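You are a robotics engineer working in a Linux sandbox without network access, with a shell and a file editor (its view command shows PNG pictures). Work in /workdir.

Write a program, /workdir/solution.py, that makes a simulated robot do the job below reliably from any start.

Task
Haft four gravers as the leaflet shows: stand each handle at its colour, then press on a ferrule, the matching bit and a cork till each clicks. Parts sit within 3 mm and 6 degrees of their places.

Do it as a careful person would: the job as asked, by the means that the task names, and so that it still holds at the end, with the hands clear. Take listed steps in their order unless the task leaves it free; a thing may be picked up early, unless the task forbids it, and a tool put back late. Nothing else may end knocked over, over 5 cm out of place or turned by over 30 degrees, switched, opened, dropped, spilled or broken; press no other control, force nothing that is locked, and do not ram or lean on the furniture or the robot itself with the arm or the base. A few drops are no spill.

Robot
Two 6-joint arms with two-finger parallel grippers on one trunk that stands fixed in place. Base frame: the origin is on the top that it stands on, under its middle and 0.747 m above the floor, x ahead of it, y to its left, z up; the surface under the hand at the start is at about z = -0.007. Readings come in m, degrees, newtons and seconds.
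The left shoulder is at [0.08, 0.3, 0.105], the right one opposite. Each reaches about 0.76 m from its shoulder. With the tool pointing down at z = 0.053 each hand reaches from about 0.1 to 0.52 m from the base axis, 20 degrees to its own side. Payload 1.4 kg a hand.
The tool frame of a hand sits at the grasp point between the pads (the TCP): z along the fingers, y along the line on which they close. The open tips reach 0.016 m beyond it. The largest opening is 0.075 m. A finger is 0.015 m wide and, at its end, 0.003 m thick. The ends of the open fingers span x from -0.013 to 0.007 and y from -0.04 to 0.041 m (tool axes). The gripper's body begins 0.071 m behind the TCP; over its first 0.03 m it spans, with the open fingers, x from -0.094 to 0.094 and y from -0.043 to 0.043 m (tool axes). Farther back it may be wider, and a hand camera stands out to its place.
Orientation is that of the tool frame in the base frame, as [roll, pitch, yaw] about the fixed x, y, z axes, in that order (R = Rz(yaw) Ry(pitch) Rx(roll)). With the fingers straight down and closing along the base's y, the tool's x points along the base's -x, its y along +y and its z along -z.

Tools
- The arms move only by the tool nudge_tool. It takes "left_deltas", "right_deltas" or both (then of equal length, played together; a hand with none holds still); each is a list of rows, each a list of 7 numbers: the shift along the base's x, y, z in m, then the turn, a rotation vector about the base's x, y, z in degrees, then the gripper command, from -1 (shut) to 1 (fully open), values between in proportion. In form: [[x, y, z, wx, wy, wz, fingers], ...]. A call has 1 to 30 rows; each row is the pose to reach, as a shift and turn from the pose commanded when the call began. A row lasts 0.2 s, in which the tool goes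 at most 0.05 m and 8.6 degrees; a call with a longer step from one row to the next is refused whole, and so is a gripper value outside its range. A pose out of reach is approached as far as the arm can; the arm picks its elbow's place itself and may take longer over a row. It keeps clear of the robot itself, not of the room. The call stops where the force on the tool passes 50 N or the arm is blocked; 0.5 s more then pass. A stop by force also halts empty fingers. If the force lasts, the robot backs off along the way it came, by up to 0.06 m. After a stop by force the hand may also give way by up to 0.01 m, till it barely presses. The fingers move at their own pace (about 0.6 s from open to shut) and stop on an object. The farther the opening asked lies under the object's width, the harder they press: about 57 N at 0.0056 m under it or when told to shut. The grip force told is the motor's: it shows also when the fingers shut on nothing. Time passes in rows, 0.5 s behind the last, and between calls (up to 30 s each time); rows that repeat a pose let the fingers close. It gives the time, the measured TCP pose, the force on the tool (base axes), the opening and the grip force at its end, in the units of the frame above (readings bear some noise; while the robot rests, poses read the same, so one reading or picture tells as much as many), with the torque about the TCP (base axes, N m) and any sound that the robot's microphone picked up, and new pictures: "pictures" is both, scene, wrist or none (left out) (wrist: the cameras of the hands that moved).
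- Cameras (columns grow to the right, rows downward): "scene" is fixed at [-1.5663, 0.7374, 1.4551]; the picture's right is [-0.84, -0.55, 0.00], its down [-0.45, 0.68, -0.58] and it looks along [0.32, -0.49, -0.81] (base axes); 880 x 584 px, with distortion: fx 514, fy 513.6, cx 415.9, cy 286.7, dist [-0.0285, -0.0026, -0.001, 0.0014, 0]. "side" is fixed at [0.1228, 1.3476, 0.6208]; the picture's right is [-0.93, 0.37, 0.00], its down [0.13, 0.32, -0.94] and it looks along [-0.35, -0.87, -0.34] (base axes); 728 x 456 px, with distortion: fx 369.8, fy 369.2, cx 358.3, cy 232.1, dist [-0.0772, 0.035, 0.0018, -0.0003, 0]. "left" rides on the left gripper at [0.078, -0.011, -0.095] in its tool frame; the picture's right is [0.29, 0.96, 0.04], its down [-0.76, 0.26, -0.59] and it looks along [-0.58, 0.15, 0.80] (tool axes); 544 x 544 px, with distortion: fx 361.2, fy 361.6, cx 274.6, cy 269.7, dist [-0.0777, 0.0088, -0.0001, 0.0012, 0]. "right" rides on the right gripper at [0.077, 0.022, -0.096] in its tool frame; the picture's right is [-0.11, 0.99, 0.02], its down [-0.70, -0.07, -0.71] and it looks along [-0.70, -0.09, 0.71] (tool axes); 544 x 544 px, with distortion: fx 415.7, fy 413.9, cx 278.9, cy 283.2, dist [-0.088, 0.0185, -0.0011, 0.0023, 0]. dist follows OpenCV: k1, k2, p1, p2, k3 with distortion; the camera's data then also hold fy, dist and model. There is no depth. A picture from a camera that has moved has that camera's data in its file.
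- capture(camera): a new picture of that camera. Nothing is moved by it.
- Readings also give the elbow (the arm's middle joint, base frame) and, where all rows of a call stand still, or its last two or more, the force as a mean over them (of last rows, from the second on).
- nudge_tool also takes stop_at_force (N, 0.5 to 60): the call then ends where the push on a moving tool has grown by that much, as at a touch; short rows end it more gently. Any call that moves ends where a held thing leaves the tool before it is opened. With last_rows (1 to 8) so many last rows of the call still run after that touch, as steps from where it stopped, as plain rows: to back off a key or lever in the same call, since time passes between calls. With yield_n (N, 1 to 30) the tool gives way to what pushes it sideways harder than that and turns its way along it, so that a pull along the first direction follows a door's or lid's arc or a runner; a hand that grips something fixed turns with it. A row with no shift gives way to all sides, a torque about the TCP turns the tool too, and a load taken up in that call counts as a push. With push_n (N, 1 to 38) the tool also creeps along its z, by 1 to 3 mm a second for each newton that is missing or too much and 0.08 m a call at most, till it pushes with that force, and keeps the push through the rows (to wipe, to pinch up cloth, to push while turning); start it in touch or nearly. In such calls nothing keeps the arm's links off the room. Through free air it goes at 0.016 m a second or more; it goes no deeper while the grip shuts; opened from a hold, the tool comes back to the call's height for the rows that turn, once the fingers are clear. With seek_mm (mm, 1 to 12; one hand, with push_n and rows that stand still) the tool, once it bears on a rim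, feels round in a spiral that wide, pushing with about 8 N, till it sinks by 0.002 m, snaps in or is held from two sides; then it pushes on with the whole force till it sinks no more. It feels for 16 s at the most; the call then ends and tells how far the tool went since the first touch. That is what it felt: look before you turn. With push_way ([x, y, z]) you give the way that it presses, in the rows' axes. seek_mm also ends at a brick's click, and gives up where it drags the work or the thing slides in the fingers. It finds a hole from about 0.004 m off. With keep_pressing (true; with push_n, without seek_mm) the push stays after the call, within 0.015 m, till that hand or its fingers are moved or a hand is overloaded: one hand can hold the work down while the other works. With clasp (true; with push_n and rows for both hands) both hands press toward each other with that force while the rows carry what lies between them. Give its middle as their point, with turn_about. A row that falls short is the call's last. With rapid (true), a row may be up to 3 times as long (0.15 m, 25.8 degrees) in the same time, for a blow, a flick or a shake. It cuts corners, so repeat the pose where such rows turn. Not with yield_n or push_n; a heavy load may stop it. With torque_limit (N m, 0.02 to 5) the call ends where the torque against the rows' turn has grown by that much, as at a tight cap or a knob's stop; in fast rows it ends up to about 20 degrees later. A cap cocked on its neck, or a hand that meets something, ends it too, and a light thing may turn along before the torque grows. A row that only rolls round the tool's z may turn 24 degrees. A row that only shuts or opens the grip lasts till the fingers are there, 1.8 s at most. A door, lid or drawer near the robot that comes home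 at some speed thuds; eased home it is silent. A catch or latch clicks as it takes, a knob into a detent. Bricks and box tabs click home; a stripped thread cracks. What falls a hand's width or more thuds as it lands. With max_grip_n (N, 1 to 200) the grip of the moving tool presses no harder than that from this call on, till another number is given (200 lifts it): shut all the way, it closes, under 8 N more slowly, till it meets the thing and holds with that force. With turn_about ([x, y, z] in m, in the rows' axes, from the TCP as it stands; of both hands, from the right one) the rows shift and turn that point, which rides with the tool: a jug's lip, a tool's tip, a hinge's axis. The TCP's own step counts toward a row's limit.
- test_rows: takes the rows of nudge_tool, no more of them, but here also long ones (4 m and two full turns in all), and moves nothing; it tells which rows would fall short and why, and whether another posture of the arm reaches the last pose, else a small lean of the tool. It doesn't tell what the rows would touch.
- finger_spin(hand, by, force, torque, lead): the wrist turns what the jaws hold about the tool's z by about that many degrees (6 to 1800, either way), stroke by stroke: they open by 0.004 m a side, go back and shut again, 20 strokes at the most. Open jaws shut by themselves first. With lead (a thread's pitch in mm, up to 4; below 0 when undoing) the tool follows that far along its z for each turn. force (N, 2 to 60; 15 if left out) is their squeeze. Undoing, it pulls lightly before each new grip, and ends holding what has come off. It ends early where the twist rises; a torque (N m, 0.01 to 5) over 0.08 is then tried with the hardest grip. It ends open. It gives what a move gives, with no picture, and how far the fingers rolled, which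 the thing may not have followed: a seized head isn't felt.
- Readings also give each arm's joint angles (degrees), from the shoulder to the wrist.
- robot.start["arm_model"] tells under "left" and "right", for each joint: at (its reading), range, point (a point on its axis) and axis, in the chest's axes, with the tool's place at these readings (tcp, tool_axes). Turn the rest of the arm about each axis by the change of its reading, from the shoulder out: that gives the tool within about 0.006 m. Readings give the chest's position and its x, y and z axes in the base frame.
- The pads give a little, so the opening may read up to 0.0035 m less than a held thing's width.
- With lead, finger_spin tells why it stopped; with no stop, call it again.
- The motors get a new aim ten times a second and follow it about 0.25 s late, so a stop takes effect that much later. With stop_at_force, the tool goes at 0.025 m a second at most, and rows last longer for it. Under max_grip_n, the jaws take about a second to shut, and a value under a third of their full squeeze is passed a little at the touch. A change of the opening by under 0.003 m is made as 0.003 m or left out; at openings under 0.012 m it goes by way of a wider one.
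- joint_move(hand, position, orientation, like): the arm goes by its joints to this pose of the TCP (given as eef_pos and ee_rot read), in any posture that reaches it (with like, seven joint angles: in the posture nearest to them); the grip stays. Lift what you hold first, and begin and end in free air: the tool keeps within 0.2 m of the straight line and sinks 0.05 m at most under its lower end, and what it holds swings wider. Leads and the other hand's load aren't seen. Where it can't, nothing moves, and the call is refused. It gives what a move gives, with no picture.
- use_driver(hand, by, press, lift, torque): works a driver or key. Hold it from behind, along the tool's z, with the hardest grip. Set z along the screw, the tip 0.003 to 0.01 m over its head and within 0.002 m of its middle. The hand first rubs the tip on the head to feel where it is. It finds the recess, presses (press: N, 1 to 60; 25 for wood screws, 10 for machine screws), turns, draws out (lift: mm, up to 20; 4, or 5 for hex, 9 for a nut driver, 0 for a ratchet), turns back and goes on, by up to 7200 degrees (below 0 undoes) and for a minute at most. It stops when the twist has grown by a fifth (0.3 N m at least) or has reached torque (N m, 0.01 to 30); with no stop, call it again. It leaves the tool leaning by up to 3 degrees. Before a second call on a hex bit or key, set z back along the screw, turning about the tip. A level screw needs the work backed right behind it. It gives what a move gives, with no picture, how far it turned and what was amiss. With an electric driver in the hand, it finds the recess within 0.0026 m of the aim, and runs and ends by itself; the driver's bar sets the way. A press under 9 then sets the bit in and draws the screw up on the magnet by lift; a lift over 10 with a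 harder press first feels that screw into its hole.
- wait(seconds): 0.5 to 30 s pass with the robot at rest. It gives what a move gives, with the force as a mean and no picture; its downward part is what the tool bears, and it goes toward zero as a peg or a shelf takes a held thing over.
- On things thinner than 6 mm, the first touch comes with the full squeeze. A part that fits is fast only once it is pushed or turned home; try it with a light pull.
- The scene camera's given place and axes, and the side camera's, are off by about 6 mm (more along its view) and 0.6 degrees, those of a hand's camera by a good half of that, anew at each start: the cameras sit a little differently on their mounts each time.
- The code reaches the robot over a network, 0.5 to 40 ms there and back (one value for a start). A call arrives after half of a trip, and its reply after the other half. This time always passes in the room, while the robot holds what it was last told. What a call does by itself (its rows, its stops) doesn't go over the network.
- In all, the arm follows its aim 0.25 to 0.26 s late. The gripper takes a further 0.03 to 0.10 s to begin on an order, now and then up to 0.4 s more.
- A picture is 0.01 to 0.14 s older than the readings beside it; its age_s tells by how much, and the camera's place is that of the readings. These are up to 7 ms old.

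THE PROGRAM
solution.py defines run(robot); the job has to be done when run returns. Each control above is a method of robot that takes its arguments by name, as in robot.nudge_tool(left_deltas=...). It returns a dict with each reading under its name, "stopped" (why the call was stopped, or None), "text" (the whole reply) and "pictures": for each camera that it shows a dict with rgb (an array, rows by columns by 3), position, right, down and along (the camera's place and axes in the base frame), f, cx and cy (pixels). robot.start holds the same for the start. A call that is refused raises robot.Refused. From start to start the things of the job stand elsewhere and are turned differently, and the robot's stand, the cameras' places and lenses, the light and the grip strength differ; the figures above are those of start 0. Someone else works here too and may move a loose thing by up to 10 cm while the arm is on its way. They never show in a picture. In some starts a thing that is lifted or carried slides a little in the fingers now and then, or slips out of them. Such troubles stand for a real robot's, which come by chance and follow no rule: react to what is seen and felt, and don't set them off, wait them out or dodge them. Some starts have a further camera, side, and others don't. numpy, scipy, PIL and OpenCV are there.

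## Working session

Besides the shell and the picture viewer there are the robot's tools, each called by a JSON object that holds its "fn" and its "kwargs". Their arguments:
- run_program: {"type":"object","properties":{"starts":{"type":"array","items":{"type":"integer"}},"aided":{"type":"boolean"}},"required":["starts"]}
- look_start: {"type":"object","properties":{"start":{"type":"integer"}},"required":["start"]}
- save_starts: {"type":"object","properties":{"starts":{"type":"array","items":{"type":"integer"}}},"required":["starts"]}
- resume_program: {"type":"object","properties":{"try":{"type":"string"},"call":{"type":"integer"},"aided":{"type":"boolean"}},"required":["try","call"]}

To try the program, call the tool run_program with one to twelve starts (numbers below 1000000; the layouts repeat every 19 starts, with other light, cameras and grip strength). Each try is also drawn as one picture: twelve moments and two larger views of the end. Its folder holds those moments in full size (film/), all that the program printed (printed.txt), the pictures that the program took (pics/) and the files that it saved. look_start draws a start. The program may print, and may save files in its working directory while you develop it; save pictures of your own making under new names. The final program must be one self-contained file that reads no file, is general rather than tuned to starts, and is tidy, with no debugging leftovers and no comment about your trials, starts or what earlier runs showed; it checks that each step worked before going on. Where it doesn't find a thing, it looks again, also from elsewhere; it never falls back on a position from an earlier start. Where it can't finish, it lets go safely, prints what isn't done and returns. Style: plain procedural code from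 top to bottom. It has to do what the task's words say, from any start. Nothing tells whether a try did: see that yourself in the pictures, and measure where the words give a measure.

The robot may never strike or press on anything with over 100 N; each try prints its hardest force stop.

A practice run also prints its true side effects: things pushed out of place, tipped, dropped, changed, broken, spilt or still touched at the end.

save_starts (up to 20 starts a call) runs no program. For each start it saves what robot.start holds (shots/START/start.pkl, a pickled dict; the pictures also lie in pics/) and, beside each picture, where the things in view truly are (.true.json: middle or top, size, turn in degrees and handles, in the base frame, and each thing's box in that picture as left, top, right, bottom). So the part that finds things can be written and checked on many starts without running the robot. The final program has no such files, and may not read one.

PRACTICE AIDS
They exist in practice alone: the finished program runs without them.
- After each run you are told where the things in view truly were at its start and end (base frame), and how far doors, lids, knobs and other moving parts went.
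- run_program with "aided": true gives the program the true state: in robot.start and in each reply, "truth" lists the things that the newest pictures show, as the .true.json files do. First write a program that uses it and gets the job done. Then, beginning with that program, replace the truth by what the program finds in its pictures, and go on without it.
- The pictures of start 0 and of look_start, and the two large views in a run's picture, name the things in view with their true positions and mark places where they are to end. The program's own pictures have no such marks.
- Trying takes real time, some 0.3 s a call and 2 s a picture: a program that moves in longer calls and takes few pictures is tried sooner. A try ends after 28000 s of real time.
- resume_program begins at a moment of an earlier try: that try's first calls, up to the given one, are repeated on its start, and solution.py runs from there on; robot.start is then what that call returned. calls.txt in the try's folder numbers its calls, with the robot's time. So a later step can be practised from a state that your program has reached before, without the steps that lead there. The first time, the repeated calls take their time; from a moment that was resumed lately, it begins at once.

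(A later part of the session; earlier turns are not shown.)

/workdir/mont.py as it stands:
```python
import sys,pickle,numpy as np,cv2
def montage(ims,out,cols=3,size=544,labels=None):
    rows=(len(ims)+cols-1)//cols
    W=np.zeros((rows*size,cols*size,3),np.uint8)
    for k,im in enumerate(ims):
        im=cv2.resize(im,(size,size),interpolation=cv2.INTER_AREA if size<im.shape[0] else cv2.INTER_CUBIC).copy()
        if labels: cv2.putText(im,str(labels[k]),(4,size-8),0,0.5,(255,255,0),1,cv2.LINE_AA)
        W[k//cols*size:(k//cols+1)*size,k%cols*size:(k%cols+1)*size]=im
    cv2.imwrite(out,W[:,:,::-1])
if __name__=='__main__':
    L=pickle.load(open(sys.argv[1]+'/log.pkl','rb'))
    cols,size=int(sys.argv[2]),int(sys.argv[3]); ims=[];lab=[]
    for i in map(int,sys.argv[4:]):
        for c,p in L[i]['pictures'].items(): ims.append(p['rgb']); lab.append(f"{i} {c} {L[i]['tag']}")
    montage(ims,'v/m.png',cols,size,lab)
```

```bash
cd /workdir && ls && cat src/p1_geom.py
```

```text
base.py
e1.py
e2.py
e3.py
e4.py
g1.py
g2.py
g3.py
g4.py
g5.py
g6.py
g7.py
kin.py
lay.py
layouts.txt
lib.py
mont.py
pics
runs
shots
solution.py
src
start0
t1.py
tb.py
v
vis0.py
"""Haft four gravers: handles into the holder, then ferrules, bits and corks onto them.

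Every picture of a hand camera is located against the edges of the parts board. These
fixes train a model of each arm's error, and the parts are measured by fitting their
turned profiles to the pictures. Lengths are in metres and angles in radians, but the
shape tables are in millimetres; the parts' common size factor is measured at the start.
"""
import cv2
import numpy as np
from scipy.spatial.transform import Rotation

MM = 0.001
DEG = np.pi / 180
UP = np.array([0.0, 0.0, 1.0])
SIDE = {"left": 1, "right": -1}
OTHER = {"left": "right", "right": "left"}
COLOURS = ("red", "blue", "green", "yellow")

# The arm: joints are base, shoulder, elbow, wrist pitch, wrist yaw and roll.
ARM_FOOT = np.array([0.06, 0.3, 0.105])
SHOULDER_OUT, UPPER_ARM, FOREARM, FOREARM_RISE, WRIST_LINK = 0.02, 0.264, 0.245, 0.06, 0.074
WRIST_TO_TCP = np.array([0.044, 0.0, 0.1663])
JOINT_LOW = np.array([-100, -80, 4, -86, 4, -116]) * DEG
JOINT_HIGH = np.array([110, 110, 173, 87.5, 176, 116]) * DEG
JOINT_LAG = np.array([0.25, 0.75, 0.8, 0.7, 0.6, 0.55]) * DEG
FULL_OPENING = 0.075

# A finger, by tool z: its thickness and the x of its slanted edge. Its straight edge is at FINGER_FRONT.
FINGER_Z = np.array([-57, -50, -38, -13, 16]) * MM
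FINGER_THICK = np.array([32, 28, 19, 7.5, 2.6]) * MM
FINGER_BACK = np.array([-98, -98, -62, -34, -4]) * MM
FINGER_FRONT = 7 * MM
# Its outline as the hand's camera sees it: x, distance outward from the pad, z.
FINGER_OUTLINE = np.array([[7, 19, -40], [7, 7.5, -13], [7, 2.5, 15.5], [6.5, 0, 16], [-4, 0, 16], [-50, 1.5, -29]], float)

# The board's frame has its origin on the felt's middle, x away from the robot and y to its left.
BOARD_HALF, FELT_HALF, BOARD_THICK, RIM_DROP = (111.0, 241.5), (105.4, 235.9), 11.7, 0.64
HOLDER_X, HOLDER_HALF_Y, HOLDER_TOP = (-29.3, 28.8), 108.2, 25.05
SOCKET_X, SOCKET_PITCH, SOCKET_RADIUS, SOCKET_FLOOR = 4.7, 53.2, 15.35, 7.0
TAB_X, TAB_HALF_Y = -15.45, 14.6
RACK_HALF_X, RACK_Y, RACK_TOP = 95.0, (-205.0, -181.0), 20.3

# Turned parts, foot at z = 0. "wall" is the outer profile (z, r), "rims" the circles that
# show as edges, "band" the coloured stretch and "bore" the hole's mouth (z, r).
SHAPES = {
    "handle": dict(wall=[(0, 14.2), (1, 14.8), (18, 14.8), (31.5, 14.8), (36, 14.3), (41, 12.9), (46, 10.8),
                         (50, 9.3), (53, 9.4), (56, 10.1), (56.1, 7.1), (66.8, 7.1), (67.5, 6.6)],
                   rims=[(0.7, 14.7), (56, 10.1), (56.1, 7.1), (67.1, 7.0)], band=(18, 31.5), bore=(66.5, 3.2)),
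    "ferrule": dict(wall=[(0, 9.3), (11, 9.3)], rims=[(0, 9.3), (11, 9.3), (11, 7.8)], band=None, bore=None),
    "bit": dict(wall=[(0, 2.7), (18, 2.7), (18.1, 5.7), (25.5, 5.7), (38.5, 5.7), (41, 5.7), (51, 4.4), (74.7, 4.2),
                      (74.8, 2.5), (85, 2.5), (92.8, 0.4)],
                rims=[(0, 2.6), (18.1, 5.7), (74.7, 4.2), (92.8, 0.4)], band=(25.5, 38.5), bore=None),
    "cork": dict(wall=[(0, 8.15), (23.2, 8.15)], rims=[(0, 8.1), (23.2, 8.1)], band=None, bore=(0, 3.0)),
}
# How the logarithms of red, green and blue change on leaving each colour.
LEAVING = {"red": (-2, 1.5, 0.5), "blue": (2, 0, -2), "green": (1.5, -3, 1.5), "yellow": (-1, -1.5, 2.5)}

job = {}


# ---------------------------------------------------------------- geometry

def unit(v):
    return v / (np.linalg.norm(v, axis=-1, keepdims=True) + 1e-12)


def turn(rotvec):
    return Rotation.from_rotvec(rotvec).as_matrix()


def frame(position, axes=np.eye(3)):
    position = np.asarray(position, float)
    pose = np.zeros(np.broadcast_shapes(position.shape[:-1], axes.shape[:-2]) + (4, 4))
    pose[..., :3, :3], pose[..., :3, 3], pose[..., 3, 3] = axes, position, 1
    return pose


def carry(pose, points):
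    """Points (or one point) of the frame `pose` (or of a stack of frames) in the outer frame."""
    points = np.asarray(points, float)
    if points.ndim == 1:
        return pose[..., :3, :3] @ points + pose[..., :3, 3]
    return points @ np.swapaxes(pose[..., :3, :3], -1, -2) + pose[..., None, :3, 3]


def shifted(pose, shift):
    return frame(pose[..., :3, 3] + shift, pose[..., :3, :3])


def nudged(pose, twist):
    """The pose shifted by twist[:3] and turned about its own origin by twist[3:]."""
    return frame(pose[..., :3, 3] + twist[..., :3], turn(twist[..., 3:]) @ pose[..., :3, :3])


def twist_between(start, end):
    return np.r_[end[:3, 3] - start[:3, 3], Rotation.from_matrix(end[:3, :3] @ start[:3, :3].T).as_rotvec()]


def spread(shift, angle):
    """Covariance of a twist from the deviations of its shift and its turn."""
    return np.diag(np.r_[np.ones(3) * shift, np.ones(3) * angle] ** 2)


def turned_spread(covariance, axes):
    both = np.kron(np.eye(2), axes)
    return both @ covariance @ both.T


def axes_along(axis):
    """Some frame whose z is `axis`."""
    z = unit(np.asarray(axis, float))
    y = unit(np.cross(z, [1, 0, 0]) if abs(z[2]) > 0.7 else np.cross(UP, z))
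    return np.c_[np.cross(y, z), y, z]


def tool_axes(heading, tilt):
    """Fingers closing level and leaning by `tilt` from straight down toward `heading`; the camera trails."""
    heading, tilt = np.broadcast_arrays(heading, tilt)
    angles = np.stack([np.zeros(heading.shape), -tilt, heading], -1)
    return Rotation.from_euler("xyz", angles).as_matrix() * [-1, 1, -1]


def combinations(*values):
    return [grid.ravel() for grid in np.meshgrid(*values, indexing="ij")]


# ---------------------------------------------------------------- the arm's kinematics

def arm_chain(hand, joints):
    """The tool's pose, and a point and the direction of each joint's axis."""
    side = SIDE[hand]
    base, shoulder, elbow, pitch, yaw, roll = np.moveaxis(np.asarray(joints)[..., None], -2, 0)
    out = np.cos(base) * [1, 0, 0] - np.sin(base) * [0, side, 0]
    across = np.cross(UP, out)
    fore = shoulder + elbow - np.pi / 2
    link = np.cos(fore + pitch) * out - np.sin(fore + pitch) * UP
    hinge = np.sin(fore + pitch) * out + np.cos(fore + pitch) * UP
    foot = ARM_FOOT * [1, side, 1] + 0 * out
    p1 = foot + SHOULDER_OUT * out
    p2 = p1 + UPPER_ARM * (np.sin(shoulder) * out + np.cos(shoulder) * UP)
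    p3 = (p2 + FOREARM * (np.cos(fore) * out - np.sin(fore) * UP)
          + FOREARM_RISE * (np.sin(fore) * out + np.cos(fore) * UP))
    wrist = p3 + WRIST_LINK * link
    z = np.sin(yaw) * link - side * np.cos(yaw) * across
    x = -np.cos(roll) * hinge + side * np.sin(roll) * np.cross(z, hinge)
    axes = np.stack([x, np.cross(z, x), z], -1)
    points = np.stack([foot, p1, p2, p3, wrist, wrist], -2)
    directions = np.stack([-side * UP + 0 * out, across, across, across, side * hinge, -side * z], -2)
    return frame(wrist + axes @ WRIST_TO_TCP, axes), points, directions


def solve_joints(hand, pose):
    """Joint angles at which the arm reads `pose`; the elbow's is negative where it is too far."""
    side = SIDE[hand]
    x, z = pose[..., :3, 0], pose[..., :3, 2]
    wrist = pose[..., :3, 3] - pose[..., :3, :3] @ WRIST_TO_TCP - ARM_FOOT * [1, side, 1]
    out = unit(wrist * [1, 1, 0])
    across = np.cross(UP, out)
    dip = np.arctan2(-z[..., 2], (z * out).sum(-1))
    yaw = np.arccos(np.clip(-side * (z * across).sum(-1), -1, 1))
    hinge = np.sin(dip)[..., None] * out + np.cos(dip)[..., None] * UP
    roll = np.arctan2(side * (x * np.cross(z, hinge)).sum(-1), -(x * hinge).sum(-1))
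    reach = (wrist * out).sum(-1) - SHOULDER_OUT - WRIST_LINK * np.cos(dip)
    height = wrist[..., 2] + WRIST_LINK * np.sin(dip)
    fore = np.hypot(FOREARM, FOREARM_RISE)
    cosine = (reach ** 2 + height ** 2 - UPPER_ARM ** 2 - fore ** 2) / (2 * UPPER_ARM * fore)
    bend = np.arccos(np.clip(cosine, -1, 1))
    shoulder = np.arctan2(reach, height) - np.arctan2(fore * np.sin(bend), UPPER_ARM + fore * np.cos(bend))
    elbow = np.where(cosine < 0.93, bend + np.arctan2(FOREARM_RISE, FOREARM), -1.0)
    base = -side * np.arctan2(out[..., 1], out[..., 0])
    return np.stack([base, shoulder, elbow, dip - shoulder - elbow + np.pi / 2, yaw, roll], -1)


def joint_room(joints):
    return np.minimum(joints - JOINT_LOW, JOINT_HIGH - joints).min(-1)


def jacobian(hand, joints, point):
    """How `point`, riding with the tool, shifts and turns with each joint."""
    _, points, directions = arm_chain(hand, joints)
    return np.swapaxes(np.concatenate([np.cross(directions, point[..., None, :] - points), directions], -1), -1, -2)
```

```bash
cd /workdir && cat src/p2_vision.py && cat lib.py && cat base.py
```

```text
# ---------------------------------------------------------------- pictures

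def read_tool(reply, hand):
    return frame(reply[hand + "_eef_pos"], Rotation.from_euler("xyz", reply[hand + "_ee_rot"], degrees=True).as_matrix())


def make_view(reply, hand):
    picture = reply["pictures"][hand]
    return dict(hand=hand, image=np.asarray(picture["rgb"], np.float32), width=reply[hand + "_width"],
                focal=np.array([picture["f"], picture.get("fy", picture["f"])]),
                centre=np.array([picture["cx"], picture["cy"]]), dist=np.array(picture.get("dist", np.zeros(5))))


def project(view, points):
    local = (points - view["camera"][:3, 3]) @ view["camera"][:3, :3]
    depth = np.maximum(local[..., 2], 1e-4)
    x, y = np.clip(local[..., 0] / depth, -1.3, 1.3), np.clip(local[..., 1] / depth, -1.3, 1.3)
    r2 = x * x + y * y
    k1, k2, p1, p2 = view["dist"][:4]
    radial = 1 + k1 * np.minimum(r2, 1.6) + k2 * np.minimum(r2, 1.6) ** 2
    bent = np.stack([x * radial + 2 * p1 * x * y + p2 * (r2 + 2 * x * x),
                     y * radial + p1 * (r2 + 2 * y * y) + 2 * p2 * x * y], -1)
    return bent * view["focal"] + view["centre"]


def sample(image, pixels):
    flat = np.asarray(pixels, np.float32).reshape(-1, 2)
    padded = np.zeros((len(flat) // 512 + 1, 512, 2), np.float32)
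    padded.reshape(-1, 2)[:len(flat)] = flat
    values = cv2.remap(image, padded, None, cv2.INTER_LINEAR, borderMode=cv2.BORDER_REPLICATE)
    return values.reshape((-1,) + image.shape[2:])[:len(flat)].reshape(pixels.shape[:-1] + image.shape[2:])


def in_picture(view, pixels, border=3):
    return ((pixels > border) & (pixels < np.array(view["image"].shape[1::-1]) - 1 - border)).all(-1)


def behind_fingers(view, points, margin=0.7 * MM):
    """Which points the gripper hides from its own camera."""
    mount = job[view["hand"]]["mount"]
    eye = mount[:3, 3]
    ray = (points - view["camera"][:3, 3]) @ view["camera"][:3, :3] @ mount[:3, :3].T + 1e-9
    half = view["width"] / 2
    hidden = np.zeros(points.shape[:-1], bool)
    for axis, plane in ((0, FINGER_FRONT), (1, half), (1, -half)):
        share = (plane - eye[axis]) / ray[..., axis]
        x, y, z = np.moveaxis(eye + share[..., None] * ray, -1, 0)
        outward = np.abs(y) - half
        blade = ((z < FINGER_Z[-1] + margin) & (x < FINGER_FRONT + margin)
                 & (x > np.interp(z, FINGER_Z, FINGER_BACK) - margin)
                 & (outward > -margin) & (outward < np.interp(z, FINGER_Z, FINGER_THICK) + margin))
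        hidden |= (share > 0) & (share < 1) & (blade | ((z < FINGER_Z[0]) & (x < FINGER_FRONT + margin)))
    return hidden


def in_sight(view, points):
    return in_picture(view, project(view, points)) & ~behind_fingers(view, points)


# ---------------------------------------------------------------- edge models
# An edge model has a row for each point: place, direction along the edge, direction across it,
# and the weights of the colour step across it (all zero for a step of any kind).

def edge_rows(place, along, across, step=(0, 0, 0)):
    return np.hstack(np.broadcast_arrays(place, along, across, step)).astype(float)


def carry_edges(pose, edges):
    axes = pose[:3, :3].T
    return np.c_[carry(pose, edges[:, :3]), edges[:, 3:6] @ axes, edges[:, 6:9] @ axes, edges[:, 9:]]


def line_edges(start, end, across, step, spacing):
    start, end = np.array(start, float), np.array(end, float)
    count = max(1, round(np.linalg.norm(end - start) / spacing))
    return edge_rows(start + (np.arange(count)[:, None] + 0.5) / count * (end - start), unit(end - start), across, step)


def rectangle_edges(xs, ys, z, step, spacing):
    corners = np.array([(xs[0], ys[0], z), (xs[1], ys[0], z), (xs[1], ys[1], z), (xs[0], ys[1], z)])
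    return [line_edges(a, b, unit(np.cross(b - a, UP)), step, spacing)
            for a, b in zip(corners, np.roll(corners, -1, 0))]


def circle_edges(centre, radius, count, step=(0, 0, 0), across=None):
    angle = (np.arange(count) + 0.4) * 2 * np.pi / count
    radial = np.c_[np.cos(angle), np.sin(angle), 0 * angle]
    return edge_rows(centre + radius * radial, np.cross(UP, radial), radial if across is None else across, step)


def socket_y(index):
    return SOCKET_PITCH * (1.5 - index)


def board_edges():
    both = np.array([-1, 1])
    rows = rectangle_edges(both * FELT_HALF[0], both * FELT_HALF[1], 0, (3, -3, 0), 5)
    rows += rectangle_edges(both * BOARD_HALF[0], both * BOARD_HALF[1], -RIM_DROP, (-2, -2, -1), 11)
    rows += rectangle_edges(HOLDER_X, both * HOLDER_HALF_Y, HOLDER_TOP, (-2, 0, -1), 5)
    rows += rectangle_edges(both * RACK_HALF_X, RACK_Y, RACK_TOP, (-2, 0, 0), 8)
    for index, colour in enumerate(job["sockets"]):
        y = socket_y(index)
        rows += rectangle_edges((HOLDER_X[0], TAB_X), y + both * TAB_HALF_Y, HOLDER_TOP, LEAVING[colour], 4.5)[:3]
        if not job["stacks"][index]:
            rows.append(circle_edges([SOCKET_X, y, HOLDER_TOP], SOCKET_RADIUS, 24, (1.2, 1.2, 1.2)))
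    edges = np.vstack(rows)
    edges[:, :3] *= job["mm"]
    return carry_edges(job["board"], edges)


def finger_edges(width):
    rows = []
    for side in (1, -1):
        outline = (FINGER_OUTLINE * MM + [0, width / 2, 0]) * [1, side, 1]
        acrosses = [(0, side, 0), (0, side, 0), (0, 0, 1), (0, -side, 0), (0, -side, 0)]
        for start, end, across in zip(outline, outline[1:], acrosses):
            spacing = min(1.5 * MM, np.linalg.norm(end - start) / 6)
            rows.append(line_edges(start, end, across, (1.5, 1, 0.3), spacing))
    return np.vstack(rows)


def length_of(kind):
    return SHAPES[kind]["wall"][-1][0] * job["mm"]


def radius_of(kind):
    return max(r for _, r in SHAPES[kind]["wall"]) * job["mm"]


def point_on(kind, pose, height):
    """The point of a part's axis `height` mm over its foot. A part's frame lies in its middle."""
    return pose[..., :3, 3] + pose[..., :3, 2] * (height * job["mm"] - length_of(kind) / 2)


def part_edges(part, pose, eye):
    """The outline and the circles of a turned part that can be seen from `eye`."""
    shape = SHAPES[part["kind"]]
    heights, radii = np.array(shape["wall"], float).T
    foot = frame(point_on(part["kind"], pose, 0), pose[:3, :3])
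    eye = carry(np.linalg.inv(foot), eye) / job["mm"]
    rows = [circle_edges(z * UP, r, int(10 + 2.6 * r)) for z, r in shape["rims"]]
    if shape["bore"]:
        rows.append(circle_edges(shape["bore"][0] * UP, shape["bore"][1], 20, (1, 1, 1)))
    if shape["band"]:
        for z, way in zip(shape["band"], (-UP, UP)):
            r = np.interp(z, heights, radii)
            rows.append(circle_edges(z * UP, r, int(16 + 2.6 * r), LEAVING[part["colour"]], way))
    z = np.arange(0.9, heights[-1] - 0.5, 1.5)
    r = np.interp(z, heights, radii)
    slope = (np.interp(z + 0.4, heights, radii) - np.interp(z - 0.4, heights, radii)) / 0.8
    cosine = (r + slope * (eye[2] - z)) / (np.hypot(eye[0], eye[1]) + 1e-9)
    z, r, slope, cosine = (a[(np.abs(cosine) < 1) & (np.abs(slope) < 1), None] for a in (z, r, slope, cosine))
    for side in (1, -1):
        angle = np.arctan2(eye[1], eye[0]) + side * np.arccos(cosine)
        radial = np.c_[np.cos(angle), np.sin(angle), 0 * angle]
        rows.append(edge_rows(r * radial + z * UP, unit(slope * radial + UP), radial))
    edges = np.vstack(rows)
    way = edges[:, None, :3] + unit(eye - edges[:, None, :3]) * np.geomspace(0.6, 80, 22)[:, None]
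    off_axis = np.hypot(way[..., 0], way[..., 1])
    solid = (way[..., 2] > 0.1) & (way[..., 2] < heights[-1] - 0.5) & (off_axis < np.interp(way[..., 2], heights, radii) - 0.2)
    if part["kind"] == "handle":
        solid &= way[..., 2] < shape["bore"][0] - 0.1
    edges = edges[~solid.any(1)]
    edges[:, :3] *= job["mm"]
    return carry_edges(foot, edges)


# ---------------------------------------------------------------- fitting edge models to pictures

def edge_pixels(view, edges):
    """Where the edge points lie in the picture, and the unit normals across them."""
    pixels = project(view, edges[:, :3])
    along = unit(project(view, edges[:, :3] + 1e-4 * edges[:, 3:6]) - pixels)
    normals = along[:, ::-1] * [-1, 1]
    across = project(view, edges[:, :3] + 1e-4 * edges[:, 6:9]) - pixels
    return pixels, normals * np.where((normals * across).sum(1) < 0, -1, 1)[:, None]


def edge_hits(view, pixels, normals, steps, reach):
    """Offsets and strengths of the best colour steps found along each normal."""
    offsets = np.arange(-reach - 3, reach + 4)
    line = pixels[:, None] + offsets[:, None] * normals[:, None]
    sideways = normals[:, None, ::-1] * [-1, 1]
    profile = np.mean([sample(view["image"], line + k * sideways) for k in (-1.2, 0, 1.2)], 0)
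    slope = np.linalg.norm(profile[:, 3:-1] - profile[:, 1:-3], axis=2)
    change = np.log(profile[:, 5:-1] + 12) - np.log(profile[:, 1:-5] + 12)
    strength = np.where(steps.any(1)[:, None], (change * steps[:, None]).sum(2), 2.2 * np.linalg.norm(change, axis=2))
    before, here, after = slope[:, :-2], slope[:, 1:-1], slope[:, 2:]
    strength *= (here >= before) & (here > after) & (here > 5) & (strength > 0.3) & in_picture(view, line[:, 3:-3], 2)
    offsets = offsets[3:-3] + 0.5 * (before - after) / np.minimum(before - 2 * here + after, -1e-6)
    best = np.argsort(-strength, axis=1)[:, :2 + min(4, reach // 4)]
    strength, offsets = np.take_along_axis(strength, best, 1), np.take_along_axis(offsets, best, 1)
    return np.where(strength > 0, offsets, 999), np.minimum(strength, 1)


def settle_twists(twists, slopes, offsets, strength, prior, so_far, sigmas):
    """Robust least squares from several first guesses; gives the best twist, its information and misfits."""
    for sigma in sigmas:
        weight = strength / (1 + ((offsets - (twists @ slopes.T)[..., None]) / sigma) ** 2) ** 2
        chosen = offsets[np.arange(len(offsets)), weight.argmax(2)]
        weighted = slopes.T * weight.max(2)[:, None] / (2 * sigma) ** 2
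        information = weighted @ slopes + prior
        twists = np.linalg.solve(information, weighted @ chosen[..., None] - (prior @ so_far)[:, None])[..., 0]
    misfit = chosen - twists @ slopes.T
    total = twists + so_far
    best = np.argmax((weight.max(2) / (1 + (misfit / (2 * sigma)) ** 2)).sum(1) - 0.3 * (total @ prior * total).sum(1))
    return twists[best], information[best], misfit[best]


def fit_edges(pose, covariance, sightings, sign=1):
    """Refine `pose` so that the (view, edge model) pairs of sightings(pose) lie on edges of the pictures.

    With sign -1 the pose is that of the camera. Gives the pose, its covariance, and how many
    edge points were found and how many were looked for.
    """
    prior = np.zeros((7, 7))
    prior[:6, :6], prior[6, 6] = np.linalg.inv(covariance), 0.25 ** -2
    total, fitted = np.zeros(7), pose
    for reach, sigmas in ((None, None), (6, (2.5, 1.8, 1.2, 0.8)), (3, (0.8, 0.6, 0.5))):
        looks = []
        for view, edges in sightings(fitted):
            edges = edges[in_picture(view, project(view, edges[:, :3]))]
            pixels, normals = edge_pixels(view, edges)
            shift = np.stack([((project(view, edges[:, :3] + 1e-5 * way) - pixels) * normals).sum(1) / 1e-5
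                              for way in np.eye(3)], 1) * sign
            slopes = np.c_[shift, np.cross(edges[:, :3] - fitted[:3, 3], shift), np.ones(len(edges))]
            looks.append((view, pixels + total[6] * normals, normals, edges[:, 9:], slopes))
        slopes = np.vstack([look[4] for look in looks] + [np.zeros((0, 7))])
        if len(slopes) < 12:
            return dict(pose=pose, covariance=covariance, found=0, sought=len(slopes), share=0.0)
        twists = np.zeros((1, 7))
        first = reach is None
        if first:
            twists = np.random.default_rng(0).normal(size=(1500, 7)) @ np.linalg.cholesky(np.linalg.inv(prior)).T
            twists[0] = 0
            reach = int(np.clip(2.5 * np.percentile((twists[:200] @ slopes.T).std(0), 85) + 2, 4, 60))
            sigmas = np.geomspace(max(1.2, reach / 7), max(0.8, reach / 30), 7)
        offsets, strength = map(np.vstack, zip(*(edge_hits(*look[:4], reach) for look in looks)))
        if first:
            grid = np.arange(-reach, reach + 1)
            table = (strength[..., None] / (1 + ((offsets[..., None] - grid) / sigmas[0]) ** 2)).max(1)
            cells = np.clip(np.rint(twists @ slopes.T).astype(int) + reach, 0, 2 * reach)
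            votes = table[np.arange(len(table)), cells].sum(1)
            twists = twists[np.r_[0, np.argsort(-votes)[:14]]]
        twist, information, misfit = settle_twists(twists, slopes, offsets, strength, prior, total, sigmas)
        total += twist
        fitted = nudged(pose, total[:6])
    found = int((np.abs(misfit) < 1).sum())
    return dict(pose=fitted, covariance=np.linalg.inv(information)[:6, :6], found=found, sought=len(misfit),
                share=found / len(misfit))


def visible_edges(view, part, pose):
    edges = part_edges(part, pose, view["camera"][:3, 3])
    return edges[~behind_fingers(view, edges[:, :3])]


def fit_part(part, pose, covariance, views):
    return fit_edges(pose, covariance, lambda at: [(view, visible_edges(view, part, at)) for view in views])


def fit_mount(mount, views):
    """Where the camera truly sits in the tool frame, from the fingers' outline."""
    covariance = turned_spread(spread([4 * MM, 4 * MM, 8 * MM], 0.4 * DEG), mount[:3, :3])
    return fit_edges(mount, covariance,
                     lambda at: [(dict(view, camera=at), finger_edges(view["width"])) for view in views], -1)
import glob,pickle,sys,time
for _f in sorted(glob.glob('/workdir/src/p*.py')): exec(compile(open(_f).read(),_f,'exec'))
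from mont import montage
np.set_printoptions(precision=2,suppress=True,linewidth=200)
def given_cam(r,h):
    p=r['pictures'][h]; return frame(p['position'],Rotation.from_matrix(np.c_[p['right'],p['down'],p['along']]).as_matrix())
def overlay(view,pts,box=None,z=1,col=(0,255,255),im=None):
    u=project(view,pts)
    if box is None: x0=y0=0; w=view['image'].shape[0]
    elif box=='auto':
        lo,hi=np.clip(u.min(0),0,543),np.clip(u.max(0),0,543); w=int(max(hi-lo)*1.3+10); x0,y0=((lo+hi)/2-w/2).astype(int); z=400/w
    else: x0,y0,w=box
    im=cv2.warpAffine(view['image'].astype(np.uint8),np.array([[z,0,-x0*z],[0,z,-y0*z]],float),(int(w*z),int(w*z)),flags=cv2.INTER_CUBIC)
    for p in u: cv2.circle(im,tuple(np.round((p-[x0,y0])*z*8).astype(int)),8,col,-1,cv2.LINE_AA,3)
    return im
import numpy as np, pickle, time
from scipy.spatial.transform import Rotation as Rot
np.set_printoptions(precision=4,suppress=True,linewidth=200)
def fk(m, q, chest=np.array([0,0,0.105]), pts=False):
    R=np.eye(3); t=np.zeros(3); P=[];A=[]
    for i in range(7):
        a=np.array(m['axis'][i]); p=np.array(m['point'][i])
        P.append(R@p+t+chest); A.append(R@a)
        if not a.any(): continue
        Ri=Rot.from_rotvec(a/np.linalg.norm(a)*np.radians(q[i]-m['at'][i])).as_matrix()
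        t=t+R@(p-Ri@p); R=R@Ri
    p=R@np.array(m['tcp'])+t+chest; Rt=R@np.array(m['tool_axes']).T
    if pts: return p,Rt,np.array(P),np.array(A)
    return p,Rt
def ik(m,p,R,q0=None,margin=0):
    q=np.array(m['at'] if q0 is None else q0,float); rg=np.array(m['range'])
    lo=rg[:,0]+margin; hi=rg[:,1]-margin; lo[2]=hi[2]=0
    for it in range(60):
        pc,Rc,P,A=fk(m,q,pts=True)
        e=np.r_[p-pc,0.2*Rot.from_matrix(R@Rc.T).as_rotvec()]
        if np.linalg.norm(e)<1e-5: break
        J=np.vstack([np.cross(A,pc-P).T,0.2*A.T])
        dq=J.T@np.linalg.solve(J@J.T+1e-5*np.eye(6),e)
        dq*=min(1,0.4/np.abs(dq).max())
        q=np.clip(q+np.degrees(dq),lo,hi)
    return q,np.linalg.norm(e)
DOWN=np.diag([-1.,1,-1])
def ori(yaw,tilt,roll=0):
    "tilt>0: fingers point outward along heading yaw"
    return Rot.from_euler('xyz',[roll,-tilt,yaw],degrees=True).as_matrix()@DOWN
S={'log':[]}
def meas(r,h): return np.array(r[h+'_eef_pos']),Rot.from_euler('xyz',r[h+'_ee_rot'],degrees=True).as_matrix()
def init(robot):
    S['robot']=robot; S['last']=robot.start
    S['cmd']={h:meas(robot.start,h) for h in('left','right')}; S['g']={h:robot.start[h+'_width']/0.0375-1 for h in('left','right')}
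    log(robot.start,'start')
def log(r,tag):
    S['last']=r; d=dict(r); d['tag']=tag; d['cmd']=dict(S['cmd']); S['log'].append(d)
def save(): pickle.dump(S['log'],open('log.pkl','wb'))
def move(h,p,R=None,g=None,step=0.04,astep=7,hold=1,pic=False,tag='',quiet=False,**kw):
    p=np.array(p,float)
    if R is None: R=S['cmd'][h][1]
    if g is not None: S['g'][h]=g
    while True:
        p0,R0=S['cmd'][h]; w=np.degrees(Rot.from_matrix(R@R0.T).as_rotvec()); d=p-p0
        n=max(1,int(np.ceil(max(np.linalg.norm(d)/step,np.linalg.norm(w)/astep))))
        fr=([(i+1)/n for i in range(n)]+[1]*hold); fin=len(fr)<=30; fr=fr[:30]
        rows=[[*map(float,d*f),*map(float,w*f),float(np.clip(S['g'][h],-1,1))] for f in fr]
        a=dict(kw); a[h+'_deltas']=rows
        if pic and fin: a['pictures']='wrist'
        r=S['robot'].nudge_tool(**a)
        S['cmd'][h]=(p0+d*fr[-1],Rot.from_rotvec(np.radians(w*fr[-1])).as_matrix()@R0)
        log(r,tag)
        pm,Rm=meas(r,h)
        if not quiet: say(len(S['log'])-1,tag,h,'t',r['time_s'],'cmd',S['cmd'][h][0],'err',np.round((pm-S['cmd'][h][0])*1000,1),np.round(np.degrees(Rot.from_matrix(Rm@S['cmd'][h][1].T).as_rotvec()),1),'F',r[h+'_ft_force'],'w',r[h+'_width'],r['stopped'],r.get('sound',''))
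        if fin or r['stopped']: return r
def jmove(h,p=None,R=None,q=None,g=None,pic=False,tag='',hold=1,**kw):
    m=S['robot'].start.get('arm_model',S.get('model'))[h]
    p0,R0=S['cmd'][h]; q0,_=ik(m,p0,R0,S['last'][h+'_joint angles'])
    if q is None:
        q,e=ik(m,np.array(p,float),R,margin=1)
        if e>1e-3: q,e=ik(m,np.array(p,float),R,q0,margin=1)
        if e>1e-3: print('UNREACHABLE',tag,p,q,e); return None
    q=np.array(q,float)
    if g is not None: S['g'][h]=g
    n=1
    while True:
        W=[(p0,R0)]+[fk(m,q0+(q-q0)*(i+1)/n) for i in range(n)]
        W=[(a,Rot.from_matrix(b).as_matrix()) for a,b in W]
        if all(np.linalg.norm(a[0]-b[0])<0.04 and Rot.from_matrix(a[1]@b[1].T).magnitude()<np.radians(7) for a,b in zip(W,W[1:])): break
        n+=1
    W=W[1:]+[W[-1]]*hold
    while W:
        part,W=W[:24],W[24:]
        p0,R0=S['cmd'][h]
        a=dict(kw); a[h+'_deltas']=[[*map(float,p-p0),*map(float,Rot.from_matrix(R@R0.T).as_rotvec(degrees=True)),float(np.clip(S['g'][h],-1,1))] for p,R in part]
        if pic and not W: a['pictures']='wrist'
        r=S['robot'].nudge_tool(**a); S['cmd'][h]=part[-1]; log(r,tag)
        pm,Rm=meas(r,h)
        say(len(S['log'])-1,tag,h,'t',r['time_s'],'cmd',S['cmd'][h][0],'err',np.round((pm-S['cmd'][h][0])*1000,1),np.round(np.degrees(Rot.from_matrix(Rm@S['cmd'][h][1].T).as_rotvec()),1),'F',r[h+'_ft_force'],'w',r[h+'_width'],r['stopped'],extra(r))
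        if r['stopped']: break
    return r
def extra(r): return [l for l in r['text'].split('\n') if not l.startswith(('left_','right_','chest','time_s','left joints','right joints'))]
def say(*a): print(*a,file=open('say.txt','a'))
```

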